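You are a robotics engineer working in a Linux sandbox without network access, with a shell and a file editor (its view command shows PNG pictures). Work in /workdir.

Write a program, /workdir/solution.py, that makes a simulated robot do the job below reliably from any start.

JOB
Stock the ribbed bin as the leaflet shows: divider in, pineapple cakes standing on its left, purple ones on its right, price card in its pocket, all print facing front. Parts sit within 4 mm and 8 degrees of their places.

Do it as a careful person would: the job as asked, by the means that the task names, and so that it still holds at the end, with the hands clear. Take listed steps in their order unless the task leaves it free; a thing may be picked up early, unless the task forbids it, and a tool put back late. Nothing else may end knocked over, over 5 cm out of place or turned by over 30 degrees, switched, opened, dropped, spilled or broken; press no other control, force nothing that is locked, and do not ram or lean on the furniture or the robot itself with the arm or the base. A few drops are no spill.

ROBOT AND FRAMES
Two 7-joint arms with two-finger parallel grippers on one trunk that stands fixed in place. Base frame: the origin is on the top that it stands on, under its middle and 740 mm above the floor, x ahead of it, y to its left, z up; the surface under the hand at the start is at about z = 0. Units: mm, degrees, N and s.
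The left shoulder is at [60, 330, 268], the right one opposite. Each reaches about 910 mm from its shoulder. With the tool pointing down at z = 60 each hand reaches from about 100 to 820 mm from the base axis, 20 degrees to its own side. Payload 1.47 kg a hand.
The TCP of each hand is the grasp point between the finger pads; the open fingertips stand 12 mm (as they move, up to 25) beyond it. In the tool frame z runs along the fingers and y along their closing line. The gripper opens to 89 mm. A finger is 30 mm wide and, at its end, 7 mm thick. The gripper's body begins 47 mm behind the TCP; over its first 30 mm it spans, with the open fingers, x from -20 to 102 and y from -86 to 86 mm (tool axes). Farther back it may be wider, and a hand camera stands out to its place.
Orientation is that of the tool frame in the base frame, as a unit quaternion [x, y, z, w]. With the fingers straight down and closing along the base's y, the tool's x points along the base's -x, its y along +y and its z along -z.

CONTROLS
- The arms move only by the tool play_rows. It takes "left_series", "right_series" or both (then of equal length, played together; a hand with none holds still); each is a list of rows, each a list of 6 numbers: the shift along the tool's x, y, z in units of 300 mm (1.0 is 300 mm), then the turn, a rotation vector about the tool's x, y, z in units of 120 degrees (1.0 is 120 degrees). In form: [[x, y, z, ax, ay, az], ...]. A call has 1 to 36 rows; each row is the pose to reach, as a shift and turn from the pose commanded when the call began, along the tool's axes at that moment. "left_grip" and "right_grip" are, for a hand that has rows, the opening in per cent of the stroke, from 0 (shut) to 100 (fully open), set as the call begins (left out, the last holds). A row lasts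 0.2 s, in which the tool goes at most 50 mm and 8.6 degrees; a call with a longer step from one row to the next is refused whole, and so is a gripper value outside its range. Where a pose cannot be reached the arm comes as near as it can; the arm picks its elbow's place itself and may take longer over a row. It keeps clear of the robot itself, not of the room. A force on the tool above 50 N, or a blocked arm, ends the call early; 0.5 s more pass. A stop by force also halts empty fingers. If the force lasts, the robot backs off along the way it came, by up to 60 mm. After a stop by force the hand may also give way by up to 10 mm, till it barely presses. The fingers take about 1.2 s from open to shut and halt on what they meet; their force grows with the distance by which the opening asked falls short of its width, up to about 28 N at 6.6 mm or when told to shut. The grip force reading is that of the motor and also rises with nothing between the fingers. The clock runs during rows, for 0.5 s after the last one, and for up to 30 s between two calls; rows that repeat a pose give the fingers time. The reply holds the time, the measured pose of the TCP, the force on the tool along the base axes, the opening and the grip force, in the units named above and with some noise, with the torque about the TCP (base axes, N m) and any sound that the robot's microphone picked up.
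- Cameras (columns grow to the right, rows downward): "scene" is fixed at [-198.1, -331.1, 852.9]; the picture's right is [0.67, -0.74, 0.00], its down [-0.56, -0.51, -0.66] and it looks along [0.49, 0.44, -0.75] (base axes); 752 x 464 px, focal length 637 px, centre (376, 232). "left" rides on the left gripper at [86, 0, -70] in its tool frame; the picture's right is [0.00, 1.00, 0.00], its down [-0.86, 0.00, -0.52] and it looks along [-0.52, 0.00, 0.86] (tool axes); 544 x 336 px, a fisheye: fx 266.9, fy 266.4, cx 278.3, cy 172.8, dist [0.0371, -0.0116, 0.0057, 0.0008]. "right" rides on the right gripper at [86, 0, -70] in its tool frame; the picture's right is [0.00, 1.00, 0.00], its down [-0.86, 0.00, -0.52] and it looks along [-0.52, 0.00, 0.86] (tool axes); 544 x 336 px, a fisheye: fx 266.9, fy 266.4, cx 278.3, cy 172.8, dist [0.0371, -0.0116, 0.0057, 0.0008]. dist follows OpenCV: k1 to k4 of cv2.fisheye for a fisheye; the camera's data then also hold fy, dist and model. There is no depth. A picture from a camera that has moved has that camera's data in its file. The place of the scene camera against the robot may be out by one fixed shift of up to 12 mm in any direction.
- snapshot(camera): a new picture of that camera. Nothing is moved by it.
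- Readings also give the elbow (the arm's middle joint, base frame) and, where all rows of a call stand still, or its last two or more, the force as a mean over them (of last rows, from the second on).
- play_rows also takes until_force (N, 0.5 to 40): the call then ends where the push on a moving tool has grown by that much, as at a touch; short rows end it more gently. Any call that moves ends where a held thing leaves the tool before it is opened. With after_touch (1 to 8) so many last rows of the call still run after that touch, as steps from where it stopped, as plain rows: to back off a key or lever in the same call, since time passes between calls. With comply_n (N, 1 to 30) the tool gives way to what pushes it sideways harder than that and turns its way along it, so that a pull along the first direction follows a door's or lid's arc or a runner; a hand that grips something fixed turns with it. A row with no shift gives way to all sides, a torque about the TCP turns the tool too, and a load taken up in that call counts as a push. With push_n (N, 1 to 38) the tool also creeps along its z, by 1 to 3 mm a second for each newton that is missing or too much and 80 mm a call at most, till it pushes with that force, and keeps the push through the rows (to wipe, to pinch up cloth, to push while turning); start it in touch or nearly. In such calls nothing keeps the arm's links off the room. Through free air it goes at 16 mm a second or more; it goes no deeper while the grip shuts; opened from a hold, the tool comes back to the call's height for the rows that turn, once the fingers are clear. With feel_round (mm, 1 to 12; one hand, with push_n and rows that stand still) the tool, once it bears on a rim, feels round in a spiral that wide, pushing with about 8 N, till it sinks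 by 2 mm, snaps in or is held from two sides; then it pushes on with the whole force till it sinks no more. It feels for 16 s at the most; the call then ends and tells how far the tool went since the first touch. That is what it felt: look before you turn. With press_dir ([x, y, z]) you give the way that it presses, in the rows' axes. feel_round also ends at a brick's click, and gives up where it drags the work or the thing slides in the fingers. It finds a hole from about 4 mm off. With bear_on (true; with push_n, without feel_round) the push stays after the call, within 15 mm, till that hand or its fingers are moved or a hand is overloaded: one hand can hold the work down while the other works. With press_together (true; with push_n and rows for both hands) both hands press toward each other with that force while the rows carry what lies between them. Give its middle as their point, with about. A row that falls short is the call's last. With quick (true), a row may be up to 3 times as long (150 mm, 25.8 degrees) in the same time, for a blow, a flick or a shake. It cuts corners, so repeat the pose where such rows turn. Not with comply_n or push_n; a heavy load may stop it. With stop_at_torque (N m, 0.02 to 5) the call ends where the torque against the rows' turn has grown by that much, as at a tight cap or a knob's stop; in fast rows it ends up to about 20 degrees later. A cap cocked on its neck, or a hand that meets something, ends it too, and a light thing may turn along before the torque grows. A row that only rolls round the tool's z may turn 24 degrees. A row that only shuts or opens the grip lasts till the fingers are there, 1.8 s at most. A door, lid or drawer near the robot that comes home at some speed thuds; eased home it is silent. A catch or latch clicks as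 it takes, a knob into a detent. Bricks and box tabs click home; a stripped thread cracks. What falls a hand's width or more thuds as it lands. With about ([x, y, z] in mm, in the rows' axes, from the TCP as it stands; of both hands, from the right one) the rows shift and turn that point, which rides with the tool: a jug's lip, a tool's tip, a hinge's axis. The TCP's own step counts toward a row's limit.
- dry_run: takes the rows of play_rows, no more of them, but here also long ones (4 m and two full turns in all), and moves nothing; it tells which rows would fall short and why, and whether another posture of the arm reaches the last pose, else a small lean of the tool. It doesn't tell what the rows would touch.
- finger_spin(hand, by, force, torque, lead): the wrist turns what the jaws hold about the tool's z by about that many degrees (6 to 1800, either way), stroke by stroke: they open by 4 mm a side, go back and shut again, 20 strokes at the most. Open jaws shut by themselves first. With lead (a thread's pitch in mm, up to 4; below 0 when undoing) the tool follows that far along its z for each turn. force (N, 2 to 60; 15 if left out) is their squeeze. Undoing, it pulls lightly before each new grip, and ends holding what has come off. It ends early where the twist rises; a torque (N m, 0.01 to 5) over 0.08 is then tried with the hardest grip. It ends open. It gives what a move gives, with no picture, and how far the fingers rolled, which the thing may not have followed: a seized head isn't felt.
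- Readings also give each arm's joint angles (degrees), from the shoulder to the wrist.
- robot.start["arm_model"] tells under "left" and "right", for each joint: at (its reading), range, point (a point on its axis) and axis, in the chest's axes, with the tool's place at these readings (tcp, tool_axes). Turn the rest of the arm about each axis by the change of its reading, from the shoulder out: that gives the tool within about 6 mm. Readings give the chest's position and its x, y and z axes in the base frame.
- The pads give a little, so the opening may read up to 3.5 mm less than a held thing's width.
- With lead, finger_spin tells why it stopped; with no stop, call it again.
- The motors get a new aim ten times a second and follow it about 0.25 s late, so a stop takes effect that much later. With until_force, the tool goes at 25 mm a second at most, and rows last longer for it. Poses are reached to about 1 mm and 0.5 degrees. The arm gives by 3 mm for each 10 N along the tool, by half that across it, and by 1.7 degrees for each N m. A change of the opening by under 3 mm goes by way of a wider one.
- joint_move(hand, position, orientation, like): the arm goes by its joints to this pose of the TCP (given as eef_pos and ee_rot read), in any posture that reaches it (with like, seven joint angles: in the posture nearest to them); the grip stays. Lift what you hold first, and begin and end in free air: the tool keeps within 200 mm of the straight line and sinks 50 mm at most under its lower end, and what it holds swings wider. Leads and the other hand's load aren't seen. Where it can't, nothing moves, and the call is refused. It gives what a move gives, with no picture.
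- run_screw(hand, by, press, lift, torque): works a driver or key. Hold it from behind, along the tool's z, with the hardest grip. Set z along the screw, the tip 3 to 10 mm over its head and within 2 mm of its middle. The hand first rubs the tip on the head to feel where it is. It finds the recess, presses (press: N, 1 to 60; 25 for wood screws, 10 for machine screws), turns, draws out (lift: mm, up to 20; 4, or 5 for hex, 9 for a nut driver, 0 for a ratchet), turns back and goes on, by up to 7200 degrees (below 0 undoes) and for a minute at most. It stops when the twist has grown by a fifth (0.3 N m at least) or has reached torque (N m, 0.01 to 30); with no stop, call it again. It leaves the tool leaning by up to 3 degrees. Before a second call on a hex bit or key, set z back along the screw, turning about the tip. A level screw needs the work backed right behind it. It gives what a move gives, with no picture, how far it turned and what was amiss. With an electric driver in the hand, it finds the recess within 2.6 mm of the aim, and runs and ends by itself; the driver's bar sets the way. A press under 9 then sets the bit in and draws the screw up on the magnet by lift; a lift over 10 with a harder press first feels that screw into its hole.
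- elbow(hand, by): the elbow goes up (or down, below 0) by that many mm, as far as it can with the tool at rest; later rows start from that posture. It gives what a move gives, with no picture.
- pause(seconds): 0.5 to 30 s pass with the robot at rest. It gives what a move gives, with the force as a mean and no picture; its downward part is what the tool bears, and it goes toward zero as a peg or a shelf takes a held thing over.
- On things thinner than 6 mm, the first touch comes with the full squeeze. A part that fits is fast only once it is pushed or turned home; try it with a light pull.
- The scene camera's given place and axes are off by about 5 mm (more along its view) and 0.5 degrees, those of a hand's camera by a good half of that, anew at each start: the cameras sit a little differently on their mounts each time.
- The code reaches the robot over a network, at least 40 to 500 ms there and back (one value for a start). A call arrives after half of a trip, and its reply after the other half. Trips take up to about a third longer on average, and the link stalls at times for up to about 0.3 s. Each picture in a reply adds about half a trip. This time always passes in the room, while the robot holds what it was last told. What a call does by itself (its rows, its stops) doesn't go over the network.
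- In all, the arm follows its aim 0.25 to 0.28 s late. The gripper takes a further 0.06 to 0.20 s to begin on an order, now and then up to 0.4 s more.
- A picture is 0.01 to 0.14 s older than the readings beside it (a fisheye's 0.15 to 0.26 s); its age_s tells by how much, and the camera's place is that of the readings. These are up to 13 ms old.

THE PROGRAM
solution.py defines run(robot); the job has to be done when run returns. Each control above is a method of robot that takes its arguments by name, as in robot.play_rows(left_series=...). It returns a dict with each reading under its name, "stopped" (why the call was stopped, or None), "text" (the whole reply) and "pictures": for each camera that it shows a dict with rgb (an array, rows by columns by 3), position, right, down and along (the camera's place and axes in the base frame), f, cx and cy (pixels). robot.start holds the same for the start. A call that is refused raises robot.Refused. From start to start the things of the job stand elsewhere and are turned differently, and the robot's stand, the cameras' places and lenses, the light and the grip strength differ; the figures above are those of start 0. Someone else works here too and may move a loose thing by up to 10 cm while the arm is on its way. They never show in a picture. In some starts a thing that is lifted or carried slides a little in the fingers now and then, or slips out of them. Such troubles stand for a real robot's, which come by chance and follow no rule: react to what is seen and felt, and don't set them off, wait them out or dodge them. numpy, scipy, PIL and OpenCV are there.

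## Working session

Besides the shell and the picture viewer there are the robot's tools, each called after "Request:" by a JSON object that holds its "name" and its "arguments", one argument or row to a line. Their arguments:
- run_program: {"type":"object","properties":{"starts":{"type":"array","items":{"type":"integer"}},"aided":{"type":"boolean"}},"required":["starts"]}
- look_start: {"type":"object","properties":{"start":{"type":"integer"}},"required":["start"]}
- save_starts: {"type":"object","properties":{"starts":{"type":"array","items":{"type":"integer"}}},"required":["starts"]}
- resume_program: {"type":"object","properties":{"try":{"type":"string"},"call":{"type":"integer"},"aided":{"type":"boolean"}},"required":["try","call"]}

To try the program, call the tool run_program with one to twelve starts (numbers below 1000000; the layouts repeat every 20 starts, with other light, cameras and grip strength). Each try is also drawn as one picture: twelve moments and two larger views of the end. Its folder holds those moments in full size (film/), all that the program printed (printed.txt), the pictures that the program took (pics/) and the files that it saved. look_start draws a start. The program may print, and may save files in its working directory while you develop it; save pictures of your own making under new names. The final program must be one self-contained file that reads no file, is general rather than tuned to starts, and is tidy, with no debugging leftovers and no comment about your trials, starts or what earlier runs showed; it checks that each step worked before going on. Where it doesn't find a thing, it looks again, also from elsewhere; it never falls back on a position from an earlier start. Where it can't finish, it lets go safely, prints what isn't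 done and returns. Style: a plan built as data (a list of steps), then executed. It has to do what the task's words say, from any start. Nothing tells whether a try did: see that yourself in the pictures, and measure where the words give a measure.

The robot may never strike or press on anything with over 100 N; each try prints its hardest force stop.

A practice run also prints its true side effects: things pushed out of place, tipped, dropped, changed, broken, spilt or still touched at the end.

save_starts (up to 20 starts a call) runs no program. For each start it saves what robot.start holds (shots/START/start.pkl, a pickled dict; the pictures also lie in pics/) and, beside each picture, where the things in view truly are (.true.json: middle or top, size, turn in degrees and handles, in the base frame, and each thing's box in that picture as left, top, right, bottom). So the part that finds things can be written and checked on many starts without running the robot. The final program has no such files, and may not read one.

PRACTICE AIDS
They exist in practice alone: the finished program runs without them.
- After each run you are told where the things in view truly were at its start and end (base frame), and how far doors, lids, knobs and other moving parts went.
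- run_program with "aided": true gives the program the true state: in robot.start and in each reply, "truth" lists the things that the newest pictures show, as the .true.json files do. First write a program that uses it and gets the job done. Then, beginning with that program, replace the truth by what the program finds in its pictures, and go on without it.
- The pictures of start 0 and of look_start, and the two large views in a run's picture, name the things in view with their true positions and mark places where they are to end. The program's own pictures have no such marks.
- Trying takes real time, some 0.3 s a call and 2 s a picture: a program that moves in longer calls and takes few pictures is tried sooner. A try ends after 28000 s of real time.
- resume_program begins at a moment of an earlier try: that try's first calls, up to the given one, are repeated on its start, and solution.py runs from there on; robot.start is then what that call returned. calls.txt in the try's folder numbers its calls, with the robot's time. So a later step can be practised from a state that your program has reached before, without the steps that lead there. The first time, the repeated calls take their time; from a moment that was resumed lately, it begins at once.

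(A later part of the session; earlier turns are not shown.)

View /tmp/a.png

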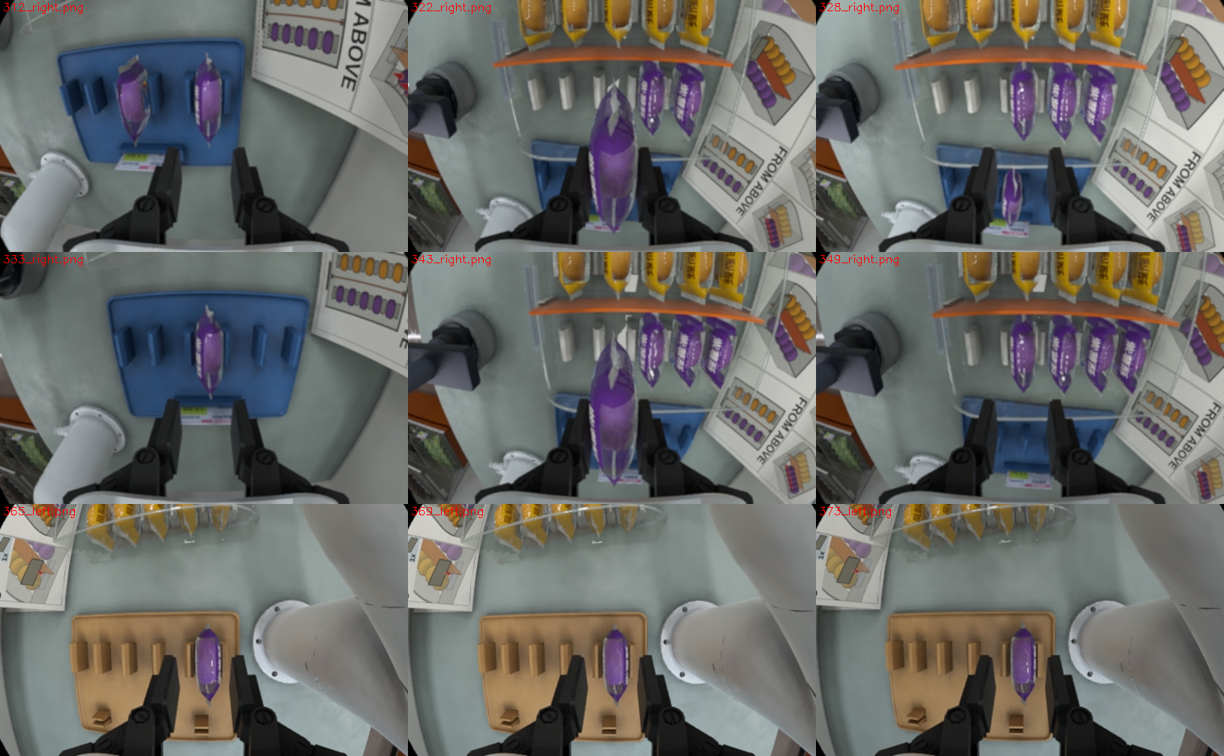

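```bash
cd /workdir; ls; wc -l src/*.py; cat src/p6.py
```

```text
dev
pics
runs
shots
solution.py
solution_042.py
src
src_v1
src_v2
src_v3
src_v4
src_v5
src_v6
start0
v
     8 src/calls.py
    19 src/card.py
    20 src/drop.py
    13 src/drop2.py
     8 src/ev.py
    16 src/ev2.py
    18 src/ev3.py
    11 src/ev4.py
    10 src/evc.py
     7 src/evt.py
    25 src/fake.py
    39 src/lib.py
    32 src/lib2.py
    20 src/lib3.py
    26 src/mkbin.py
    28 src/mkcard.py
    19 src/mkfull.py
    13 src/mkset.py
     4 src/only_survey.py
     8 src/opening.py
   210 src/p1.py
   215 src/p2.py
   272 src/p3.py
   122 src/p4.py
   173 src/p5.py
   369 src/p6.py
   287 src/p7.py
    13 src/p8.py
     8 src/pushtest.py
    26 src/replay.py
    17 src/shelf.py
    65 src/spy.py
     6 src/state.py
     5 src/sub.py
    13 src/t1.py
    21 src/t10.py
    16 src/t11.py
    15 src/t12.py
     7 src/t13.py
     7 src/t14.py
    16 src/t15.py
     6 src/t15b.py
     4 src/t16.py
     7 src/t17.py
     4 src/t18.py
     3 src/t19.py
     6 src/t2.py
    11 src/t20.py
    14 src/t21.py
     6 src/t22.py
     7 src/t23.py
     4 src/t24.py
    13 src/t25.py
     8 src/t26.py
     8 src/t27.py
    12 src/t28.py
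    22 src/t29.py
     3 src/t3.py
     7 src/t30.py
    17 src/t31.py
     8 src/t32.py
     8 src/t33.py
    12 src/t34.py
    13 src/t35.py
    43 src/t36.py
    13 src/t37.py
    28 src/t4.py
     6 src/t40.py
     8 src/t41.py
     5 src/t42.py
    15 src/t43.py
    24 src/t44.py
    26 src/t45.py
    12 src/t46.py
    18 src/t47.py
    28 src/t5.py
     9 src/t50.py
    14 src/t51.py
    20 src/t52.py
    14 src/t53.py
    12 src/t54.py
    11 src/t55.py
    10 src/t56.py
    10 src/t57.py
    15 src/t6.py
    32 src/t7.py
    19 src/t8.py
    50 src/t9.py
    32 src/unfold.py
    29 src/x1.py
    10 src/x2.py
    31 src/x3.py
  2974 total


# ---------------------------------------------------------------- the job

class Trouble(Exception):
    """The job cannot go on."""


@dataclass(frozen=True, eq=False)
class Step:
    """One part to be put in the bin."""
    text: str
    name: str
    seat: np.ndarray


PLAN = [
    Step('divider in its guides', 'divider', Bin.guides),
    *[Step(f'{name} cake in slot {round(slot[0, 3] / PITCH) + 3} from the front', name, slot)
      for name, column in CAKES.items() for slot in Bin.slots if slot[1, 3] == column],
    Step('price card in its pocket', 'card', Bin.pocket),
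]


@dataclass(frozen=True, eq=False)
class Hold:
    """One way to hold a part: the arm, and the pose of its tool in the part's frame."""
    arm: Arm
    grasp: np.ndarray

    def cost(self, source, goal):
        poses = source @ self.grasp, goal @ self.grasp
        return (5 * tilt_of(self.grasp) + max(abs(self.arm.roll(pose)) for pose in poses)
                + sum(20 * self.arm.crowding(pose) + weight * np.linalg.norm(pose[:2, 3] - self.arm.shoulder)
                      for pose, weight in zip(poses, (0.4, 0.1))))


class Job:
    """The arms, what is known of the things on the table, and the moves that put a part in its place."""

    def __init__(self, robot):
        self.arms = [Arm(robot, 'right'), Arm(robot, 'left')]
        self.arm = None
        self.parts = []
        self.bin = Bin(self.parts)
        self.trays = [Tray('blue', self.parts), Tray('brown', self.parts)]
        self.holders = [self.bin] + self.trays
        self.holds = {name: [Hold(arm, tool(0, offset, kind.grip + lean / 5, yaw, lean)) for arm in self.arms
                             for yaw in (90, -90) for lean in kind.leans for offset in kind.offsets]
                      for name, kind in KINDS.items()}
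        self.attempts, self.barred = Counter(), set()

    def use(self, arm):
        """Work with this arm from now on, the other one standing aside."""
        for other in self.arms:
            if other is not arm and self.arm in (None, other):
                other.rise(HOVER)
                if not any(other.travel(other.rest) for _ in range(3)):
                    raise Trouble(f'the {other.hand} arm cannot get out of the way')
        self.arm = arm

    def nearest_arm(self, spot):
        return min(self.arms, key=lambda arm: np.linalg.norm(spot[:2] - arm.shoulder))

    # ------------------------------------------------------------ looking

    def survey(self):
        """Find the bin, learn how the cameras sit, and find the trays and what is in them."""
        for arm in sorted(self.arms, key=Arm.splay):
            arm.unfold()
        for arm in self.arms:
            self.use(arm)
            spot = np.array([330, 110 + 290 * arm.side])
            view = arm.look_from([tool(*spot, 290, 180, 25)], gap=88)
            if self.bin.pose is None:
                self.locate(self.bin)
            self.calibrate()
            for tray in self.trays:
                pose = tray.seek(view, spot, 150) if view and tray.pose is None else None
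                if pose is not None:
                    tray.pose = pose
                    tray.orient([view])
                    self.study(tray)
        for holder in self.trays * 2:
            if holder.pose is None or self.missing():
                self.study(holder, thorough=True)
        if self.missing():
            raise Trouble('not found: ' + ', '.join(self.missing()))

    def missing(self):
        """The names of the parts that are needed but not known to be anywhere."""
        names = [step.name for step in PLAN]
        return [name for name in KINDS for _ in range(names.count(name) - len(self.known(name)))]

    def known(self, name):
        return [part for part in self.parts if part.name == name and part.holder]

    def locate(self, holder, held=None):
        """Look for a bin or tray from high up: round its last place, then all over the table."""
        spots = [np.array([330, y]) for y in (80, -150, 300, -330, 480)]
        if holder.pose is not None:
            spots = [holder.pose[:2, 3] + shift for shift in ((0, 0), (60, 80), (60, -80))] + spots
        for spot in spots:
            if not held and self.arm.crowding(tool(*spot, 0, 180)) > 0:
                self.use(self.nearest_arm(spot))
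            poses = [self.arm.over(spot, HIGH, turn, 25) for turn in (0, 60, -60)]
            view = self.arm.look_from(poses, gap=None if held else 88)
            pose = view and holder.seek(view, spot, 170, self.in_hand(held))
            if pose is not None:
                known, holder.pose = holder.pose is not None, levelled(pose)
                if not known:
                    holder.orient([view])
                return
        raise Trouble(f'the {holder.name} is not to be seen')

    def calibrate(self):
        """Look at the empty bin from several sides to learn how this arm's camera sits, and where the pocket is."""
        arm, seen = self.arm, []
        for turn, lean, aside in 2 * [(0, 20, 0), (85, 10, 45), (-85, 5, -45), (40, 10, -45), (-40, 10, 45)]:
            spot = self.bin.pose[:3, 3]
            view = arm.look_from([arm.over(spot, 205, turn, lean, shift) for shift in (aside, 0, -aside)])
            pose = view and self.bin.seek(view, spot, 130)
            if pose is None:
                continue
            self.bin.pose = levelled(pose)
            seen = [entry for entry in seen if distance(entry[1], pose) < 15] + [(view, pose)]
            views, poses = zip(*seen)
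            if len(seen) >= 3 and self.bin.calibrate(views, poses) > 0.55:
                if self.bin.orient(views) or arm is not self.arms[0]:
                    return
        raise Trouble('the bin cannot be made out')

    def study(self, holder, thorough=False):
        """Look into a bin or tray from towards both its ends, and note what stands in it."""
        if holder.pose is None:
            self.locate(holder)
        self.use(self.arm if holder is self.bin else self.nearest_arm(holder.pose[:3, 3]))
        for _ in range(3):
            yaws = [-90, 90] if thorough else [-90]
            if holder is self.bin and not thorough:
                yaws = [min((-90, 90), key=lambda yaw: abs(self.arm.roll(holder.pose @ tool(0, 0, 200, yaw))))]
            views = []
            for yaw, end in itertools.product(yaws, (-1, 1)):
                poses = [holder.pose @ tool(end * x, holder.middle, 200, yaw) for x in (66, 44, 22, 0)]
                view = self.arm.look_from(poses, gap=88)
                views += [view] if view else []
            if views and all([holder.follow(view) for view in views]):
                holder.take_stock(views)
                return
            self.locate(holder)
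        raise Trouble(f'the {holder.name} cannot be made out')

    def in_hand(self, held):
        """The solid that the hand carries, where it hangs."""
        if not held:
            return []
        part, hold = held
        return [(part.kind.solid, self.arm.aim @ np.linalg.inv(hold.grasp))]

    def measure(self, part, view):
        """Bring the pose of the part and its holder up to date. False if the view doesn't bear them out."""
        if not part.holder.follow(view):
            return False
        if part.name in CAKES:
            offset = cake_offset(view, part.name, part.pose)
            if offset is None or colour_at(view, part.name, part.pose @ frame(y=offset)) < 0.6:
                return False
            part.seat, part.measured = part.seat @ frame(y=offset * (abs(offset) > 1.3)), True
        return True

    # ------------------------------------------------------------ choosing

    def goal(self, part, seat):
        """The seat, turned round for the divider if that saves turning it."""
        turn = wrap(yaw_of(self.bin.pose @ seat) - yaw_of(part.pose))
        return seat @ HALF_TURN if part.name == 'divider' and abs(turn) > 90 else seat

    def stands_at(self, part, seat):
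        """Whether the part has been seen to stand at this seat of the bin, print to the front."""
        if part.holder is not self.bin or (part.name in CAKES and not part.measured):
            return False
        off = between(self.goal(part, seat), part.seat)
        return np.linalg.norm(off[:3]) < (2.1 if part.name in CAKES else 4) and np.linalg.norm(off[3:]) < 6

    def steps_left(self):
        return [step for step in PLAN if not any(self.stands_at(part, step.seat) for part in self.known(step.name))]

    def best_hold(self, part, seat):
        """The cost of the best hold for taking the part to this seat of the bin, and that hold."""
        goal = self.bin.pose @ self.goal(part, seat)
        return min(((hold.cost(part.pose, goal) + 1e5 * ((part, hold) in self.barred), hold)
                    for hold in self.holds[part.name]), key=first)

    def choose(self, step):
        """The part for this step, such that the parts that are left suit the places that are left."""
        there = self.bin.part_at(step.seat)
        if there and there.name == step.name:
            return there
        parts = [part for part in self.known(step.name)
                 if not any(self.stands_at(part, other.seat) for other in PLAN if other.name == step.name)]
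        if not parts:
            raise Trouble(f'no {step.name} is to be found')
        steps = [other for other in self.steps_left() if other.name == step.name][:len(parts)]
        costs = [[self.best_hold(part, other.seat)[0] for part in parts] for other in steps]
        return parts[linear_sum_assignment(costs)[1][0]]

    # ------------------------------------------------------------ handling

    def attempt(self, step):
        """Take a part to the step's seat and look at the result. What is known afterwards tells how far that went."""
        self.attempts[step] += 1
        if self.attempts[step] > 8:
            raise Trouble(f'the {step.name} does not go in')
        part = self.choose(step)
        seat, (_, hold) = self.goal(part, step.seat), self.best_hold(part, step.seat)
        if self.hover(part, hold) and not self.stands_at(part, seat) and self.pick(part, hold, self.bin.pose @ seat):
            self.deliver(part, hold, seat)

    def deliver(self, part, hold, seat):
        """Put the part that the fingers have closed on into the bin, or else back, and see where it is."""
        source = part.holder, part.seat
        held = replace(hold, grasp=hold.grasp.copy())
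        held.grasp[1, 3] = local(part.pose, self.arm.pose[:3, 3])[1]
        part.holder, part.measured = None, False
        blocked = not self.place(part, held, self.bin, seat) and self.holding(part)
        if blocked:
            print(f'The {part.name} did not go in and is put back.')
            self.barred.add((part, hold))
            self.place(part, held, *source)
            self.set_down()
        elif part.holder is None:
            print(f'The {part.name} slipped out of the fingers.')
        if part.holder is None:
            self.recount([source[0], self.bin])
        elif part.name not in CAKES or not self.measure(part, self.arm.look()):
            self.review(part.holder)
        if blocked:
            self.locate(self.bin)
            self.review(self.bin)

    def review(self, holder):
        """Take stock of a holder anew, and go after whatever has gone missing from it."""
        self.study(holder)
        self.recount([])

    def recount(self, holders):
        """Get back a part that has gone missing near the hand, or look for it, first in the given holders."""
        spot = self.arm.aim[:3, 3]
        self.arm.rise(HOVER)
        for name in self.missing():
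            if name in CAKES:
                Rescue(self, name).run(spot)
        for holder in dict.fromkeys(holders + self.holders):
            if self.missing():
                self.study(holder)
        if self.missing():
            raise Trouble('lost: ' + ', '.join(self.missing()))

    def holding(self, part):
        return part.kind.widths[0] < self.arm.gap < part.kind.widths[1] and self.arm.opening == 0

    def hover(self, part, hold):
        """Bring the open hand over a part and look at it. False if it is out of reach or not where it was."""
        self.use(hold.arm)
        if not self.arm.travel(at_height(part.pose @ hold.grasp, HOVER)):
            self.barred.add((part, hold))
            return False
        if not self.measure(part, self.arm.look(gap=part.kind.opening)):
            self.review(part.holder)
            return False
        return True

    def pick(self, part, hold, goal):
        """Close the fingers on the part under the hand. False if that didn't work, with the hand free again."""
        arm, holder, kind = self.arm, part.holder, part.kind
        grasp = part.pose @ hold.grasp
        if not (arm.can_reach([grasp]) and arm.can_reach([goal @ hold.grasp], any_posture=True)):
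            self.barred.add((part, hold))
            return False
        grasp = at_height(grasp, self.lowest(holder, part.seat, grasp[2, 3]))
        arm.move([at_height(grasp, arm.aim[2, 3] - 10), raised(grasp, 40)], pace=25, ease=True)
        arm.move([grasp], pace=5, touch=6)
        if part.name in CAKES and 3 < arm.pose[2, 3] - grasp[2, 3] < 20:
            # The backs of the fingers have caught on the packs beside it: ease those apart.
            arm.move([at_height(grasp, arm.pose[2, 3] + 4)], gap=46)
            arm.grip(32)
            arm.move([grasp], pace=4, touch=6)
        if arm.pose[2, 3] - grasp[2, 3] < 10:
            arm.grip(0)
            if self.holding(part):
                return True
            arm.grip(kind.opening)
        arm.rise(HOVER)
        self.review(holder)
        return False

    def lowest(self, holder, seat, height):
        """The height down to which the TCP may go: next to the bin's back wall the fingers have little room."""
        return max(height, 86) if holder is self.bin and seat[0, 3] > 80 else height

    def place(self, part, hold, holder, seat):
        """Carry the held part to a seat, lower it in and let go. False if it was lost or doesn't go in."""
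        arm, home = self.arm, holder.pose @ seat @ hold.grasp
        height = CLEAR + part.kind.middle + hold.grasp[2, 3]
        if part.name in CAKES and np.linalg.norm(between(arm.aim, home)) < 25:
            above = arm.aim[2, 3] + 4
            arm.move([at_height(arm.aim, above), at_height(home, above)], pace=4, ease=True)
            if self.lower(part, hold, holder, seat, home):
                return True
        if not self.bring(part, hold, holder, seat, height):
            return False
        way = [holder.pose @ frame(x, 0, z) @ seat @ hold.grasp for x, z in self.entry(part, holder)]
        arm.move([at_height(way[0], height - 8)], pace=10, ease=True)
        arm.move(way[:-1], pace=5, touch=5)
        return self.holding(part) and self.lower(part, hold, holder, seat, way[-1])

    def entry(self, part, holder):
        """The way in, as offsets along the holder and up. The divider is lined up against the back wall first."""
        if part.name == 'divider' and holder is self.bin:
            return [(-8, 86), (6, 84), (4.8, 80)]
        return [(0, 20)]

    def bring(self, part, hold, holder, seat, height):
        """Carry the held part over a seat and see where the holder is now. False if that fails or the part is lost."""
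        arm = self.arm
        for _ in range(3):
            arm.rise(height)
            if not (self.holding(part) and arm.travel(at_height(holder.pose @ seat @ hold.grasp, height))):
                return False
            view = arm.look()
            if not self.holding(part):
                return False
            if holder.follow(view, self.in_hand((part, hold))):
                return True
            self.locate(holder, (part, hold))
        return False

    def lower(self, part, hold, holder, seat, via):
        """Lower the held part by way of a pose, and let go if it comes to stand at about the right height."""
        arm, home = self.arm, (holder.pose @ seat @ hold.grasp)[2, 3]
        bottom = self.lowest(holder, seat, home - 8)
        way = [via] if bottom < via[2, 3] < arm.aim[2, 3] else []
        touched = not arm.move(way + [at_height(via, bottom)], pace=5, touch=5)
        for feel in (False, True, True):
            if part.name == 'card' and self.holding(part) and 8 < arm.pose[2, 3] - home < 26:
                arm.press(feel)
                touched = not arm.move([at_height(arm.aim, bottom)], pace=5, touch=5)
        if not (self.holding(part) and (touched or part.name in CAKES) and arm.pose[2, 3] - home < part.kind.sag):
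            return False
        arm.grip(part.kind.opening + 0.5 if part.name in CAKES else 12)
        part.holder, part.seat = holder, seat
        arm.rise(HOVER)
        return True

    def set_down(self):
        """If the hand holds something, lower it until it touches, and let go."""
        arm = self.arm
        if arm and arm.opening == 0 and arm.gap > 0.8:
            arm.move([at_height(arm.aim, 40)], pace=5, touch=4)
            arm.grip(arm.gap + 8)
            arm.rise(HOVER)

    def withdraw(self):
        """Let go gently and take both hands out of the way."""
        self.set_down()
        for arm in self.arms:
            arm.rise(HOVER)
            if arm is self.arm:
                arm.travel(arm.rest)
```

```bash
cd /workdir; cat src/p5.py src/p7.py src/p8.py
```

```text
# ---------------------------------------------------------------- the arms

HOVER = 185.0       # height of the TCP at which an empty hand travels and looks
HIGH = 280.0        # height of the TCP at which the hand clears the leaflet and the wrist the shelf above it
AHEAD = 410.0       # how far out the TCP may be for the hand to turn round clear of the wall
CLEAR = 130.0       # height at which the lower edge of a part is carried


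class Arm:
    """One arm with its gripper and camera."""

    def __init__(self, robot, hand):
        self.robot, self.hand, self.reply = robot, hand, robot.start
        self.side = 1 if hand == 'left' else -1
        self.shoulder = np.array([60.0, 330.0 * self.side])
        self.rest = tool(310, 560, 270, -140) if hand == 'left' else tool(370, -450, 270, 160)
        self.aim, self.lens, self.opening = self.pose, Lens(), self.gap

    @property
    def pose(self):
        pose = frame(*self.reply[self.hand + '_eef_pos'])
        pose[:3, :3] = Rotation.from_quat(self.reply[self.hand + '_ee_rot']).as_matrix()
        return pose

    @property
    def gap(self):
        return self.reply[self.hand + '_finger_gap']

    @property
    def force(self):
        return np.array(self.reply[self.hand + '_wrist_force'])

    @property
    def angles(self):
        return np.array(self.reply[self.hand + '_joint angles'])

    def splay(self):
        """How far the elbow is turned out of its upright place."""
        return abs(self.angles[[2, 4]]).max()

    def bearing(self, pose):
        """The direction of the wrist from the shoulder."""
        return heading(carry(pose, [0, 0, -250])[:2] - self.shoulder)

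    def roll(self, pose):
        """How far the last joint has to be turned from its middle."""
        return wrap(self.bearing(pose) - yaw_of(pose) - 180)

    def posture(self, pose):
        """About the joint angles at which the arm reaches a pose with its elbow up."""
        return np.array([-self.side * self.bearing(pose), -25, 0, 140, 0, 65, -self.side * self.roll(pose)])

    def tool_at(self, angles):
        """The pose of the tool at these joint angles."""
        model, pose = self.robot.start['arm_model'][self.hand], frame(*self.reply['chest position'])
        for point, axis, turn in zip(np.array(model['point']), np.array(model['axis']), angles - model['at']):
            pose = pose @ twist([*point, *axis * turn]) @ frame(*-point)
        return pose @ np.vstack([np.transpose([*model['tool_axes'], model['tcp']]), [0, 0, 0, 1]])

    def crowding(self, pose):
        """By how much a pose brings the hand too near a pillar of the robot, or too far from its shoulder."""
        tcp, wrist, camera = carry(pose, [(0, 0, 0), (0, 0, -250), (100, 0, -60)])[:, :2]
        own, other, span = self.shoulder, self.shoulder * [1, -1], np.linalg.norm
        return sum(max(0, lack) for lack in (
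            188 - span(wrist - own), 100 - span(camera - own), 228 - span(wrist - other), 170 - span(camera - other),
            210 - span(tcp - other), span(tcp - own) - 740))

    def rows(self, poses):
        return [(between(self.aim, pose) / [300, 300, 300, 120, 120, 120]).tolist() for pose in poses]

    def can_reach(self, poses, any_posture=False):
        text = self.robot.dry_run(**{self.hand + '_series': self.rows(poses)})['text']
        return 'fall short' not in text or (any_posture and 'another posture' in text)

    def move(self, way, pace=40, gap=None, touch=None, press=None, ease=False):
        """Go through the poses in straight lines, up to a touch or pressing down if so told. True on arrival."""
        poses, start = [], self.aim
        for pose in way:
            step = between(start, pose)
            count = int(np.ceil(max(np.linalg.norm(step[:3]) / pace, np.linalg.norm(step[3:]) / 6, 1)))
            poses += [start @ twist(step * k / count) for k in range(1, count + 1)]
            start = pose
        if ease:
            poses[-1:] = [start @ twist(-step / count * left) for left in (0.35, 0.12, 0.03, 0)]
        options = {name: force for name, force in (('until_force', touch), ('push_n', press)) if force}
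        if gap is not None:
            self.opening = gap
            options[self.hand + '_grip'] = float(min(gap / 0.888, 100))
        for done in range(0, len(poses), 36):
            batch = poses[done:done + 36]
            self.reply = self.robot.play_rows(**{self.hand + '_series': self.rows(batch)}, **options)
            if self.reply['stopped'] or 'out of reach' in self.reply['text']:
                self.aim = self.pose
                if 'changed' in (self.reply['stopped'] or ''):
                    self.aim[:3, :3] = batch[-1][:3, :3]
                return False
            self.aim = batch[-1].copy()
        return True

    def grip(self, gap):
        self.move([self.aim], gap=gap)

    def press(self, feel):
        """Press down lightly for a moment, or feel round for an opening."""
        options = {self.hand + '_series': [[0] * 6] * (2 if feel else 10)} | ({'feel_round': 3} if feel else {})
        self.reply = self.robot.play_rows(push_n=6, press_dir=(-self.aim[2, :3]).tolist(), **options)
        self.aim = self.pose

    def rise(self, height, pace=20):
        return self.move([at_height(self.aim, max(height, self.aim[2, 3]))], pace, ease=True)

    def unfold(self):
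        """Go to rest from any posture in level steps, since one long move could swing the wrist up into the shelf."""
        start = self.aim.copy()
        start[:3, 3] = np.minimum(start[:3, 3], [AHEAD, np.inf, HIGH])
        self.move([start], pace=30, ease=True)
        height = self.aim[2, 3]

        def stray(angles, wish):
            pose = self.tool_at(angles)
            return np.r_[pose[2, 3] - height, 250 * pose[:2, 2], max(pose[0, 3] - AHEAD, 0), (angles - wish) / 10]

        for _ in range(12):
            if self.splay() > 15:
                step = self.posture(self.rest) - self.angles
                wish = self.angles + step * min(30 / abs(step[:6]).max(), 1)
                angles = least_squares(stray, self.angles, args=(wish,)).x
                self.travel(self.tool_at(angles), angles)
        self.travel(self.rest)

    def travel(self, pose, like=None):
        """Go to a pose in free air, elbow up unless the joint angles are given. True on arrival."""
        like, height = self.posture(pose) if like is None else like, self.aim[2, 3]
        try:
            self.reply = self.robot.joint_move(hand=self.hand, position=pose[:3, 3].tolist(),
                                               orientation=Rotation.from_matrix(pose[:3, :3]).as_quat().tolist(),
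                                               like=like.tolist())
        except self.robot.Refused:
            way = self.arc(pose)
            return self.can_reach(way) and self.move(way, ease=True)
        stopped = self.reply['stopped'] or ''
        self.aim = self.pose if stopped else pose.copy()
        if 'blocked' in stopped:
            self.move([at_height(self.aim, min(height, HIGH))], pace=15, ease=True)
        return not stopped

    def arc(self, goal):
        """Poses on a way round the shoulder that doesn't wind up the last joint."""
        def polar(pose):
            out = pose[:2, 3] - self.shoulder
            return np.array([heading(out), np.linalg.norm(out), pose[2, 3],
                             self.bearing(pose) - self.roll(pose) - 180, np.degrees(np.arcsin(pose[2, 0]))])

        way = np.linspace(polar(self.aim), polar(goal), 7)[1:-1]
        return [tool(*self.shoulder + frame(yaw=angle)[:2, 0] * radius, *rest) for angle, radius, *rest in way] + [goal]

    def look(self, gap=None):
        """A picture, taken once the arm and the fingers have come to rest."""
        self.move([self.aim] * 2, gap=gap)
        return View(self.robot.snapshot(camera=self.hand)['pictures'][self.hand], self.lens)

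    def look_from(self, poses, gap=None):
        """A picture from the first of the poses that is roomy and can be reached, or None."""
        for pose in sorted(poses, key=self.crowding)[:3]:
            if self.travel(pose):
                return self.look(gap)
        return None

    def over(self, spot, height, turn, lean, aside=0.0):
        """The pose over a spot at which the camera is turned that far from pointing away from the shoulder."""
        return tool(*spot[:2], height, heading(spot[:2] - self.shoulder) + turn - 180, lean) @ frame(y=aside)


# ---------------------------------------------------------------- standing a fallen pack up again

MEETING = np.array([320.0, 0.0, 260.0])     # where the hands meet, well above everything on the table
TABLE = box(3000, 3000, -100, 0, spacing=999)


def grasps():
    """Ways to take a lying or leaning pack: (tool in the pack's frame, gap of the fingers, drawback)."""
    for turn, yaw, depth, skew, gap in itertools.product(range(0, 360, 15), (90, -90), (30, 41),
                                                         (0, 15, -15, 30, -30), (38, 56)):
        grasp = frame(roll=turn) @ tool(0, 0, depth - 12, yaw) @ frame(roll=skew) @ frame(z=-12)
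        yield grasp, gap, abs(skew) * 0.6 + (depth - 30) + (56 - gap) * 0.4
    for face, yaw, offset, lean, depth, skew in itertools.product((90, -90), (90, -90), (0, 13, -13, 26, -26),
                                                                  (0, 20, -20), (7, 11), (0, 12, -12, 24, -24)):
        grasp = (frame(y=offset, pitch=face) @ tool(0, 0, 0, yaw, lean) @ frame(roll=skew)
                 @ frame(z=37 * abs(np.sin(np.radians(skew))) - depth))
        for gap in (88, 80):
            yield grasp, gap, abs(skew) + abs(lean) * 0.4 + 2 * (depth - 7) + 100 - gap - 0.2 * offset * grasp[1, 0]


def upright(grasp):
    """Whether a pack held like this can be stood in a rack."""
    return abs(grasp[0, 1]) > 0.9 and tilt_of(grasp) < (35 if grasp[2, 0] > 0 else 18)


def pointing(down, across):
    """The axes of a frame that has its -z along one direction and its y along another."""
    z = -down / np.linalg.norm(down)
    x = np.cross(across, z) / np.linalg.norm(np.cross(across, z))
    pose = np.eye(4)
    pose[:3, :3] = np.stack([x, np.cross(z, x), z], 1)
    return pose


class Rescue:
    """Gets a pack that has slipped out of the fingers to stand in a slot again."""

    def __init__(self, job, name):
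        self.job, self.part = job, Part(name, None, frame())
        self.tried, self.slid = [], []

    def run(self, spot):
        job, missing = self.job, len(self.job.missing())
        for _ in range(8):
            pose = self.find(spot)
            holder = self.slotted(pose)
            if holder is None and self.get(pose):
                holder = self.stand_up()
            if holder:
                job.study(holder)
                if len(job.missing()) < missing:
                    return
            spot = job.arm.aim[:3, 3]
        raise Trouble(f'the fallen {self.part.name} cake cannot be stood up')

    def sighting(self, views, middle, reach):
        return Sighting(views, self.part.name, self.job.holders, self.surroundings(), lattice(middle, reach, 8))

    def find(self, spot):
        """The pose of the pack, looked for round the spot first."""
        job = self.job
        spots = [spot[:2]] + sorted((np.array([x, y]) for x in (230, 430) for y in range(-380, 600, 190)),
                                    key=lambda other: np.linalg.norm(other - spot[:2]))
        for _ in range(len(spots) + 3):
            spot = spots.pop(0)
            if job.arm.crowding(job.arm.over(spot, 0, 0, 0)) > 0 or np.linalg.norm(spot - job.arm.shoulder) > 560:
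                job.use(job.nearest_arm(spot))
            views = self.look_round(spot)
            if len(views) > 1:
                pose, score = self.sighting(views, (*spot, 55), (130, 130, 48)).find()
                if score > 500 and np.linalg.norm(pose[:2, 3] - spot) < 50:
                    return pose
                if score > 300 and np.linalg.norm(pose[:2, 3] - spot) >= 50:
                    spots.insert(0, pose[:2, 3])
            if not spots:
                break
        raise Trouble(f'the fallen {self.part.name} cake is not to be seen')

    def look_round(self, spot):
        arm, views = self.job.arm, []
        for turn, lean, aside in ((-95, 0, 0), (0, 0, 0), (0, 25, 70), (95, 0, 0)):
            poses = [arm.over(spot, HOVER, turn, lean) @ frame(x=x, y=y) for x, y in ((-aside, 0), (0, 60), (0, -60))]
            view = arm.look_from([at_height(pose, HOVER) for pose in poses], gap=88)
            views += [view] if view else []
        for holder in self.job.holders:
            if np.linalg.norm(holder.pose[:2, 3] - spot) < 170 and not self.still_there(holder, views):
                self.job.locate(holder)
                self.still_there(holder, views)
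        return views

    @staticmethod
    def still_there(holder, views):
        return any([holder.follow(view) for view in views])

    def slotted(self, pose):
        """The holder in one of whose slots the pack stands upright, or None."""
        for holder in self.job.holders:
            offsets = [abs(between(holder.pose @ seat, pose)) for seat in holder.free_seats()]
            if any((offset < (7, 12, 7, 7, 14, 9)).all() for offset in offsets):
                return holder
        return None

    def surroundings(self):
        """Everything that the hand should keep off. The leaflet leans back behind the trays, with a wall behind it."""
        x, y = np.mean([tray.pose[:2, 3] for tray in self.job.trays], 0)
        leaflet = Prism([(145, 0), (290, 265), (340, 0)], 450, spacing=15)
        room = [(TABLE, frame()), (box(100, 3000, 0, 900, spacing=999), frame(x + 400))]
        return room + [(leaflet, frame(x, y))] + [solid for holder in self.job.holders for solid in holder.solids]

    def get(self, pose):
        """Pick the pack up, or else slide it to where there is more room. True if it hangs in the hand."""
        choices = self.choices(pose)
        if len(self.tried) % 3 < 2 and any(self.take(*choice) for room, *choice in choices if room > 0):
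            return self.job.arm.gap > 15 and self.job.arm.opening == 0
        if any(self.slide(*choice) for choice in self.slides(pose)):
            self.tried = []
            return False
        if any(self.take(*choice) for room, *choice in choices if room > -8):
            return self.job.arm.gap > 15 and self.job.arm.opening == 0
        raise Trouble(f'the fallen {self.part.name} cake is out of reach')

    def strain(self, arm, poses):
        """How awkward some poses are for an arm."""
        return max(30 * arm.crowding(pose) + max(abs(arm.roll(pose)) - 110, 0) + tilt_of(pose) ** 2 / 80
                   + np.linalg.norm(pose[:2, 3] - arm.shoulder) / 20 for pose in poses)

    def choices(self, pose):
        """Ways to take the pack where it lies, best first: (room for the hand, arm, way in, gap)."""
        things, options, ranked = near(self.surroundings(), pose[:3, 3], 250), [], []
        for (grasp, gap, drawback), arm in itertools.product(grasps(), self.job.arms):
            way = [pose @ grasp @ frame(z=-back) for back in (45, 0)]
            if tilt_of(way[1]) < 55:
                repeats = sum(np.linalg.norm(between(way[1], other)) < 15 for other in self.tried)
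                options.append((drawback + self.strain(arm, way) + 40 * repeats, arm, way, gap))
        for cost, arm, way, gap in sorted(options, key=first):
            if cost > 250 or len(ranked) > 5 and cost > ranked[5][0]:
                break
            mouth = box(26, gap - 6, -40, 4), way[1]
            room = min(clearance(placed(way[0], hand(gap)) + placed(way[1], hand(gap)) + [mouth], things),
                       clearance(placed(way[1], hand(gap)), placed(pose, PACK_BODY)) + 2)
            ranked = sorted(ranked + [(cost + 5 * max(4 - room, 0) ** 2, room, arm, way, gap)], key=first)
        return [choice for _, *choice in ranked[:6]]

    def approach(self, arm, way, gap):
        """Bring a hand over the start of a way. False if the arm cannot follow that way."""
        self.job.use(arm)
        above = at_height(way[0], max(HOVER, way[0][2, 3]) + 15)
        if not (arm.can_reach([above, *way], any_posture=True) and arm.travel(above) and arm.can_reach(way)):
            return False
        arm.grip(gap)
        return True

    def take(self, arm, way, gap):
        """Try to lift the pack. False if the arm cannot get there."""
        if not self.approach(arm, way, gap):
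            return False
        self.tried.append(way[1])
        if arm.move(way[:1], pace=5, touch=5):
            arm.move(way[1:], pace=2, touch=4)
        if distance(arm.pose, way[1]) < 9:
            arm.grip(0)
            arm.move([raised(arm.aim, 15)] * 5, pace=5)
            if arm.gap > 15 and np.linalg.norm(arm.force) < 3:
                arm.rise(HOVER + 35)
                return True
            arm.move([raised(arm.aim, -15)], pace=2, touch=4)
            arm.grip(gap)
        arm.move([arm.aim @ frame(z=-30)], pace=15)
        arm.rise(HOVER + 15)
        return True

    def slides(self, pose):
        """Ways to slide the pack to where the fingers fit round it, or else into the open: (arm, way, its end)."""
        things, heights = near(self.surroundings(), pose[:3, 3], 450), carry(pose, opaque_points()[0])[:, 2]
        space = Space([thing for thing in things if thing[0] is not TABLE], (*pose[:2, 3], 65), (270, 270, 65))
        middle, before = frame(*pose[:2, 3], 0, heading(pose[:, 1])), space.room(pose)
        moves = np.array([(*frame(yaw=angle)[:2, 0] * length, 0, 0, 0, turn) for length in range(0, 211, 15)
                          for angle in range(0, 360 if length else 1, 5) for turn in (0, 45, -45, 90, -90)])
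        paths = middle @ twist(moves[:, None] * np.linspace(0, 1, 9)[:, None])
        rooms = space.room(paths @ np.linalg.inv(middle) @ pose)
        scrape, after = (before.clip(max=1) - rooms).max((1, 2)).clip(0), rooms[:, -1].min(1).clip(max=15)
        fingers = np.concatenate([carry(where, solid.points[::2]) for solid, where in hand(88)[:4]])
        across = paths[:, -1] @ tool(0, 0, max(heights.min(), 0) + 22, 0)
        fits = space.read(space.distances, carry_all(across, fingers)).min(1) > 4
        costs = np.linalg.norm(moves[:, :2], axis=1) + 2 * abs(moves[:, 5]) + 30 * scrape - 3 * after + 200 * ~fits
        presses = [tool(0, 0, heights.max() - 7, yaw) @ frame(pitch=pitch, roll=roll) @ frame(z=-25)
                   for yaw in range(0, 360, 90) for pitch, roll in ((0, 0), (25, 0), (-25, 0), (0, 25), (0, -25))]
        useful = np.flatnonzero((scrape < 6) & moves.any(1) & (fits | (after > before.min() + 6)))
        passed = list(self.slid)
        for path in paths[useful[np.argsort(costs[useful])]]:
            if all(np.linalg.norm(between(path[-1], other)) > 25 for other in passed) and len(passed) < 40:
                passed.append(path[-1])
                ways = [(self.strain(arm, path @ press), arm, path @ press)
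                        for arm in self.job.arms for press in presses]
                for strain, arm, way in sorted(ways, key=first):
                    if strain < 100 and all(clearance(placed(step, hand(16)), things) > 0.5 for step in way):
                        yield arm, way, path[-1]

    def slide(self, arm, way, end):
        """Press the fingertips on the pack and draw it along. False if the arm cannot get there."""
        if not self.approach(arm, way, 16):
            return False
        self.slid.append(end)
        arm.move([raised(way[0], 20)], pace=15, ease=True)
        arm.move([raised(way[0], -20)], pace=2, touch=2)
        arm.move([at_height(step, arm.aim[2, 3]) for step in way], pace=6, press=3)
        arm.rise(HOVER)
        return True

    def stand_up(self):
        """Pass the pack from hand to hand until one has it from above, and stand it in a rack. Returns that tray."""
        job, grasp = self.job, self.inspect()
        for _ in range(4):
            if grasp is None or upright(grasp):
                break
            grasp = self.hand_over(grasp)
        if grasp is not None and upright(grasp):
            hold, things = Hold(job.arm, grasp), self.surroundings()

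            def cost(place):
                pose = place[0].pose @ place[1]
                return hold.cost(pose, pose) + 50 * max(1 - clearance(placed(pose @ grasp, hand(34)), things), 0)

            for tray, seat in sorted(((tray, seat) for tray in job.trays for seat in tray.free_seats()), key=cost)[:3]:
                if job.holding(self.part) and job.place(self.part, hold, tray, seat):
                    return tray
        if job.arm.gap > 15:
            raise Trouble(f'the fallen {self.part.name} cake cannot be turned upright')
        return None

    def partner(self):
        return next(arm for arm in self.job.arms if arm is not self.job.arm)

    def inspect(self):
        """Show the held pack to both cameras. Returns the tool's pose in the pack's frame, or None if it is lost."""
        arm, other = self.job.arm, self.partner()
        if not arm.travel(frame(*MEETING, roll=-70 * arm.side) @ tool(0, 0, 0, 180) @ frame(z=-20)):
            return None
        views = [other.look_from([frame(*MEETING, roll=-tilt * other.side) @ tool(0, 0, 130, 180)], gap=88)
                 for tilt in (30, 75)]
        views = [view for view in views if view] + [arm.look()]
        other.travel(other.rest)
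        if arm.gap < 15:
            return None
        pose, _ = self.sighting(views, MEETING, (40, 40, 40)).find()
        grasp = np.linalg.inv(pose) @ arm.pose
        if arm.gap < 35:
            # The fingers lie flat on its faces.
            turn = np.degrees(np.arctan2(grasp[1, 2], -grasp[2, 2]))
            grasp = frame(0, *grasp[1:3, 3], roll=turn) @ tool(0, 0, 0, -90 * np.sign(grasp[0, 1]))
        return grasp

    def hand_over(self, given):
        """The other hand takes the pack by its faces, as near its top as there is room for. Returns that grasp."""
        giver, taker = self.job.arm, self.partner()
        in_the_way = placed(given, hand(round(giver.gap))) + placed(given, hand(min(round(giver.gap) + 14, 88)))
        options = []
        for turn, yaw, offset in itertools.product(range(-180, 180, 15), (90, -90), (0, 10, -10, 18, -18)):
            grasp = frame(roll=turn) @ tool(0, offset, 30, yaw)
            if -0.87 < grasp[:3, 2] @ given[:3, 2] < 0.3:
                room = clearance(placed(grasp, hand(52)) + placed(grasp, hand(30)), in_the_way)
                if room > 3:
                    cost = abs(turn) + abs(offset) if upright(grasp) else 300 + abs(abs(turn) - 130) + abs(offset)
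                    options.append((cost - 3 * min(room, 10), grasp))
        for (_, grasp), yaw in itertools.product(sorted(options, key=first)[:6], (0, 25, -25)):
            ways = given[:3, 2], grasp[:3, 2]
            pose = frame(*MEETING, yaw) @ np.linalg.inv(pointing(ways[0] + ways[1], giver.side * (ways[1] - ways[0])))
            ready = pose @ grasp @ frame(z=-100)
            if (giver.can_reach([pose @ given], any_posture=True) and giver.travel(pose @ given) and taker.travel(ready)
                    and taker.can_reach([pose @ grasp]) and giver.can_reach([pose @ given @ frame(z=-70)])):
                taker.grip(52)
                taker.move([pose @ grasp], pace=5, touch=6)
                if giver.gap > 15 and distance(taker.pose, pose @ grasp) < 8:
                    taker.grip(0)
                    if 20 < taker.gap < 38:
                        giver.grip(min(giver.gap + 14, 88))
                        giver.move([pose @ given @ frame(z=-70)], pace=12)
                        self.job.use(taker)
                        return grasp if taker.gap > 15 else None
                    taker.grip(52)
                taker.move([ready], pace=12)
            taker.travel(taker.rest)
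            if giver.gap < 15:
                break
        return None


def run(robot):
    job = Job(robot)
    try:
        job.survey()
        while steps := job.steps_left():
            job.attempt(steps[0])
            if steps[0] not in job.steps_left():
                print('Done:', steps[0].text)
    except Exception as trouble:
        print(f'Stopped: {trouble}. Not done:', '; '.join(step.text for step in job.steps_left()))
    job.withdraw()
```

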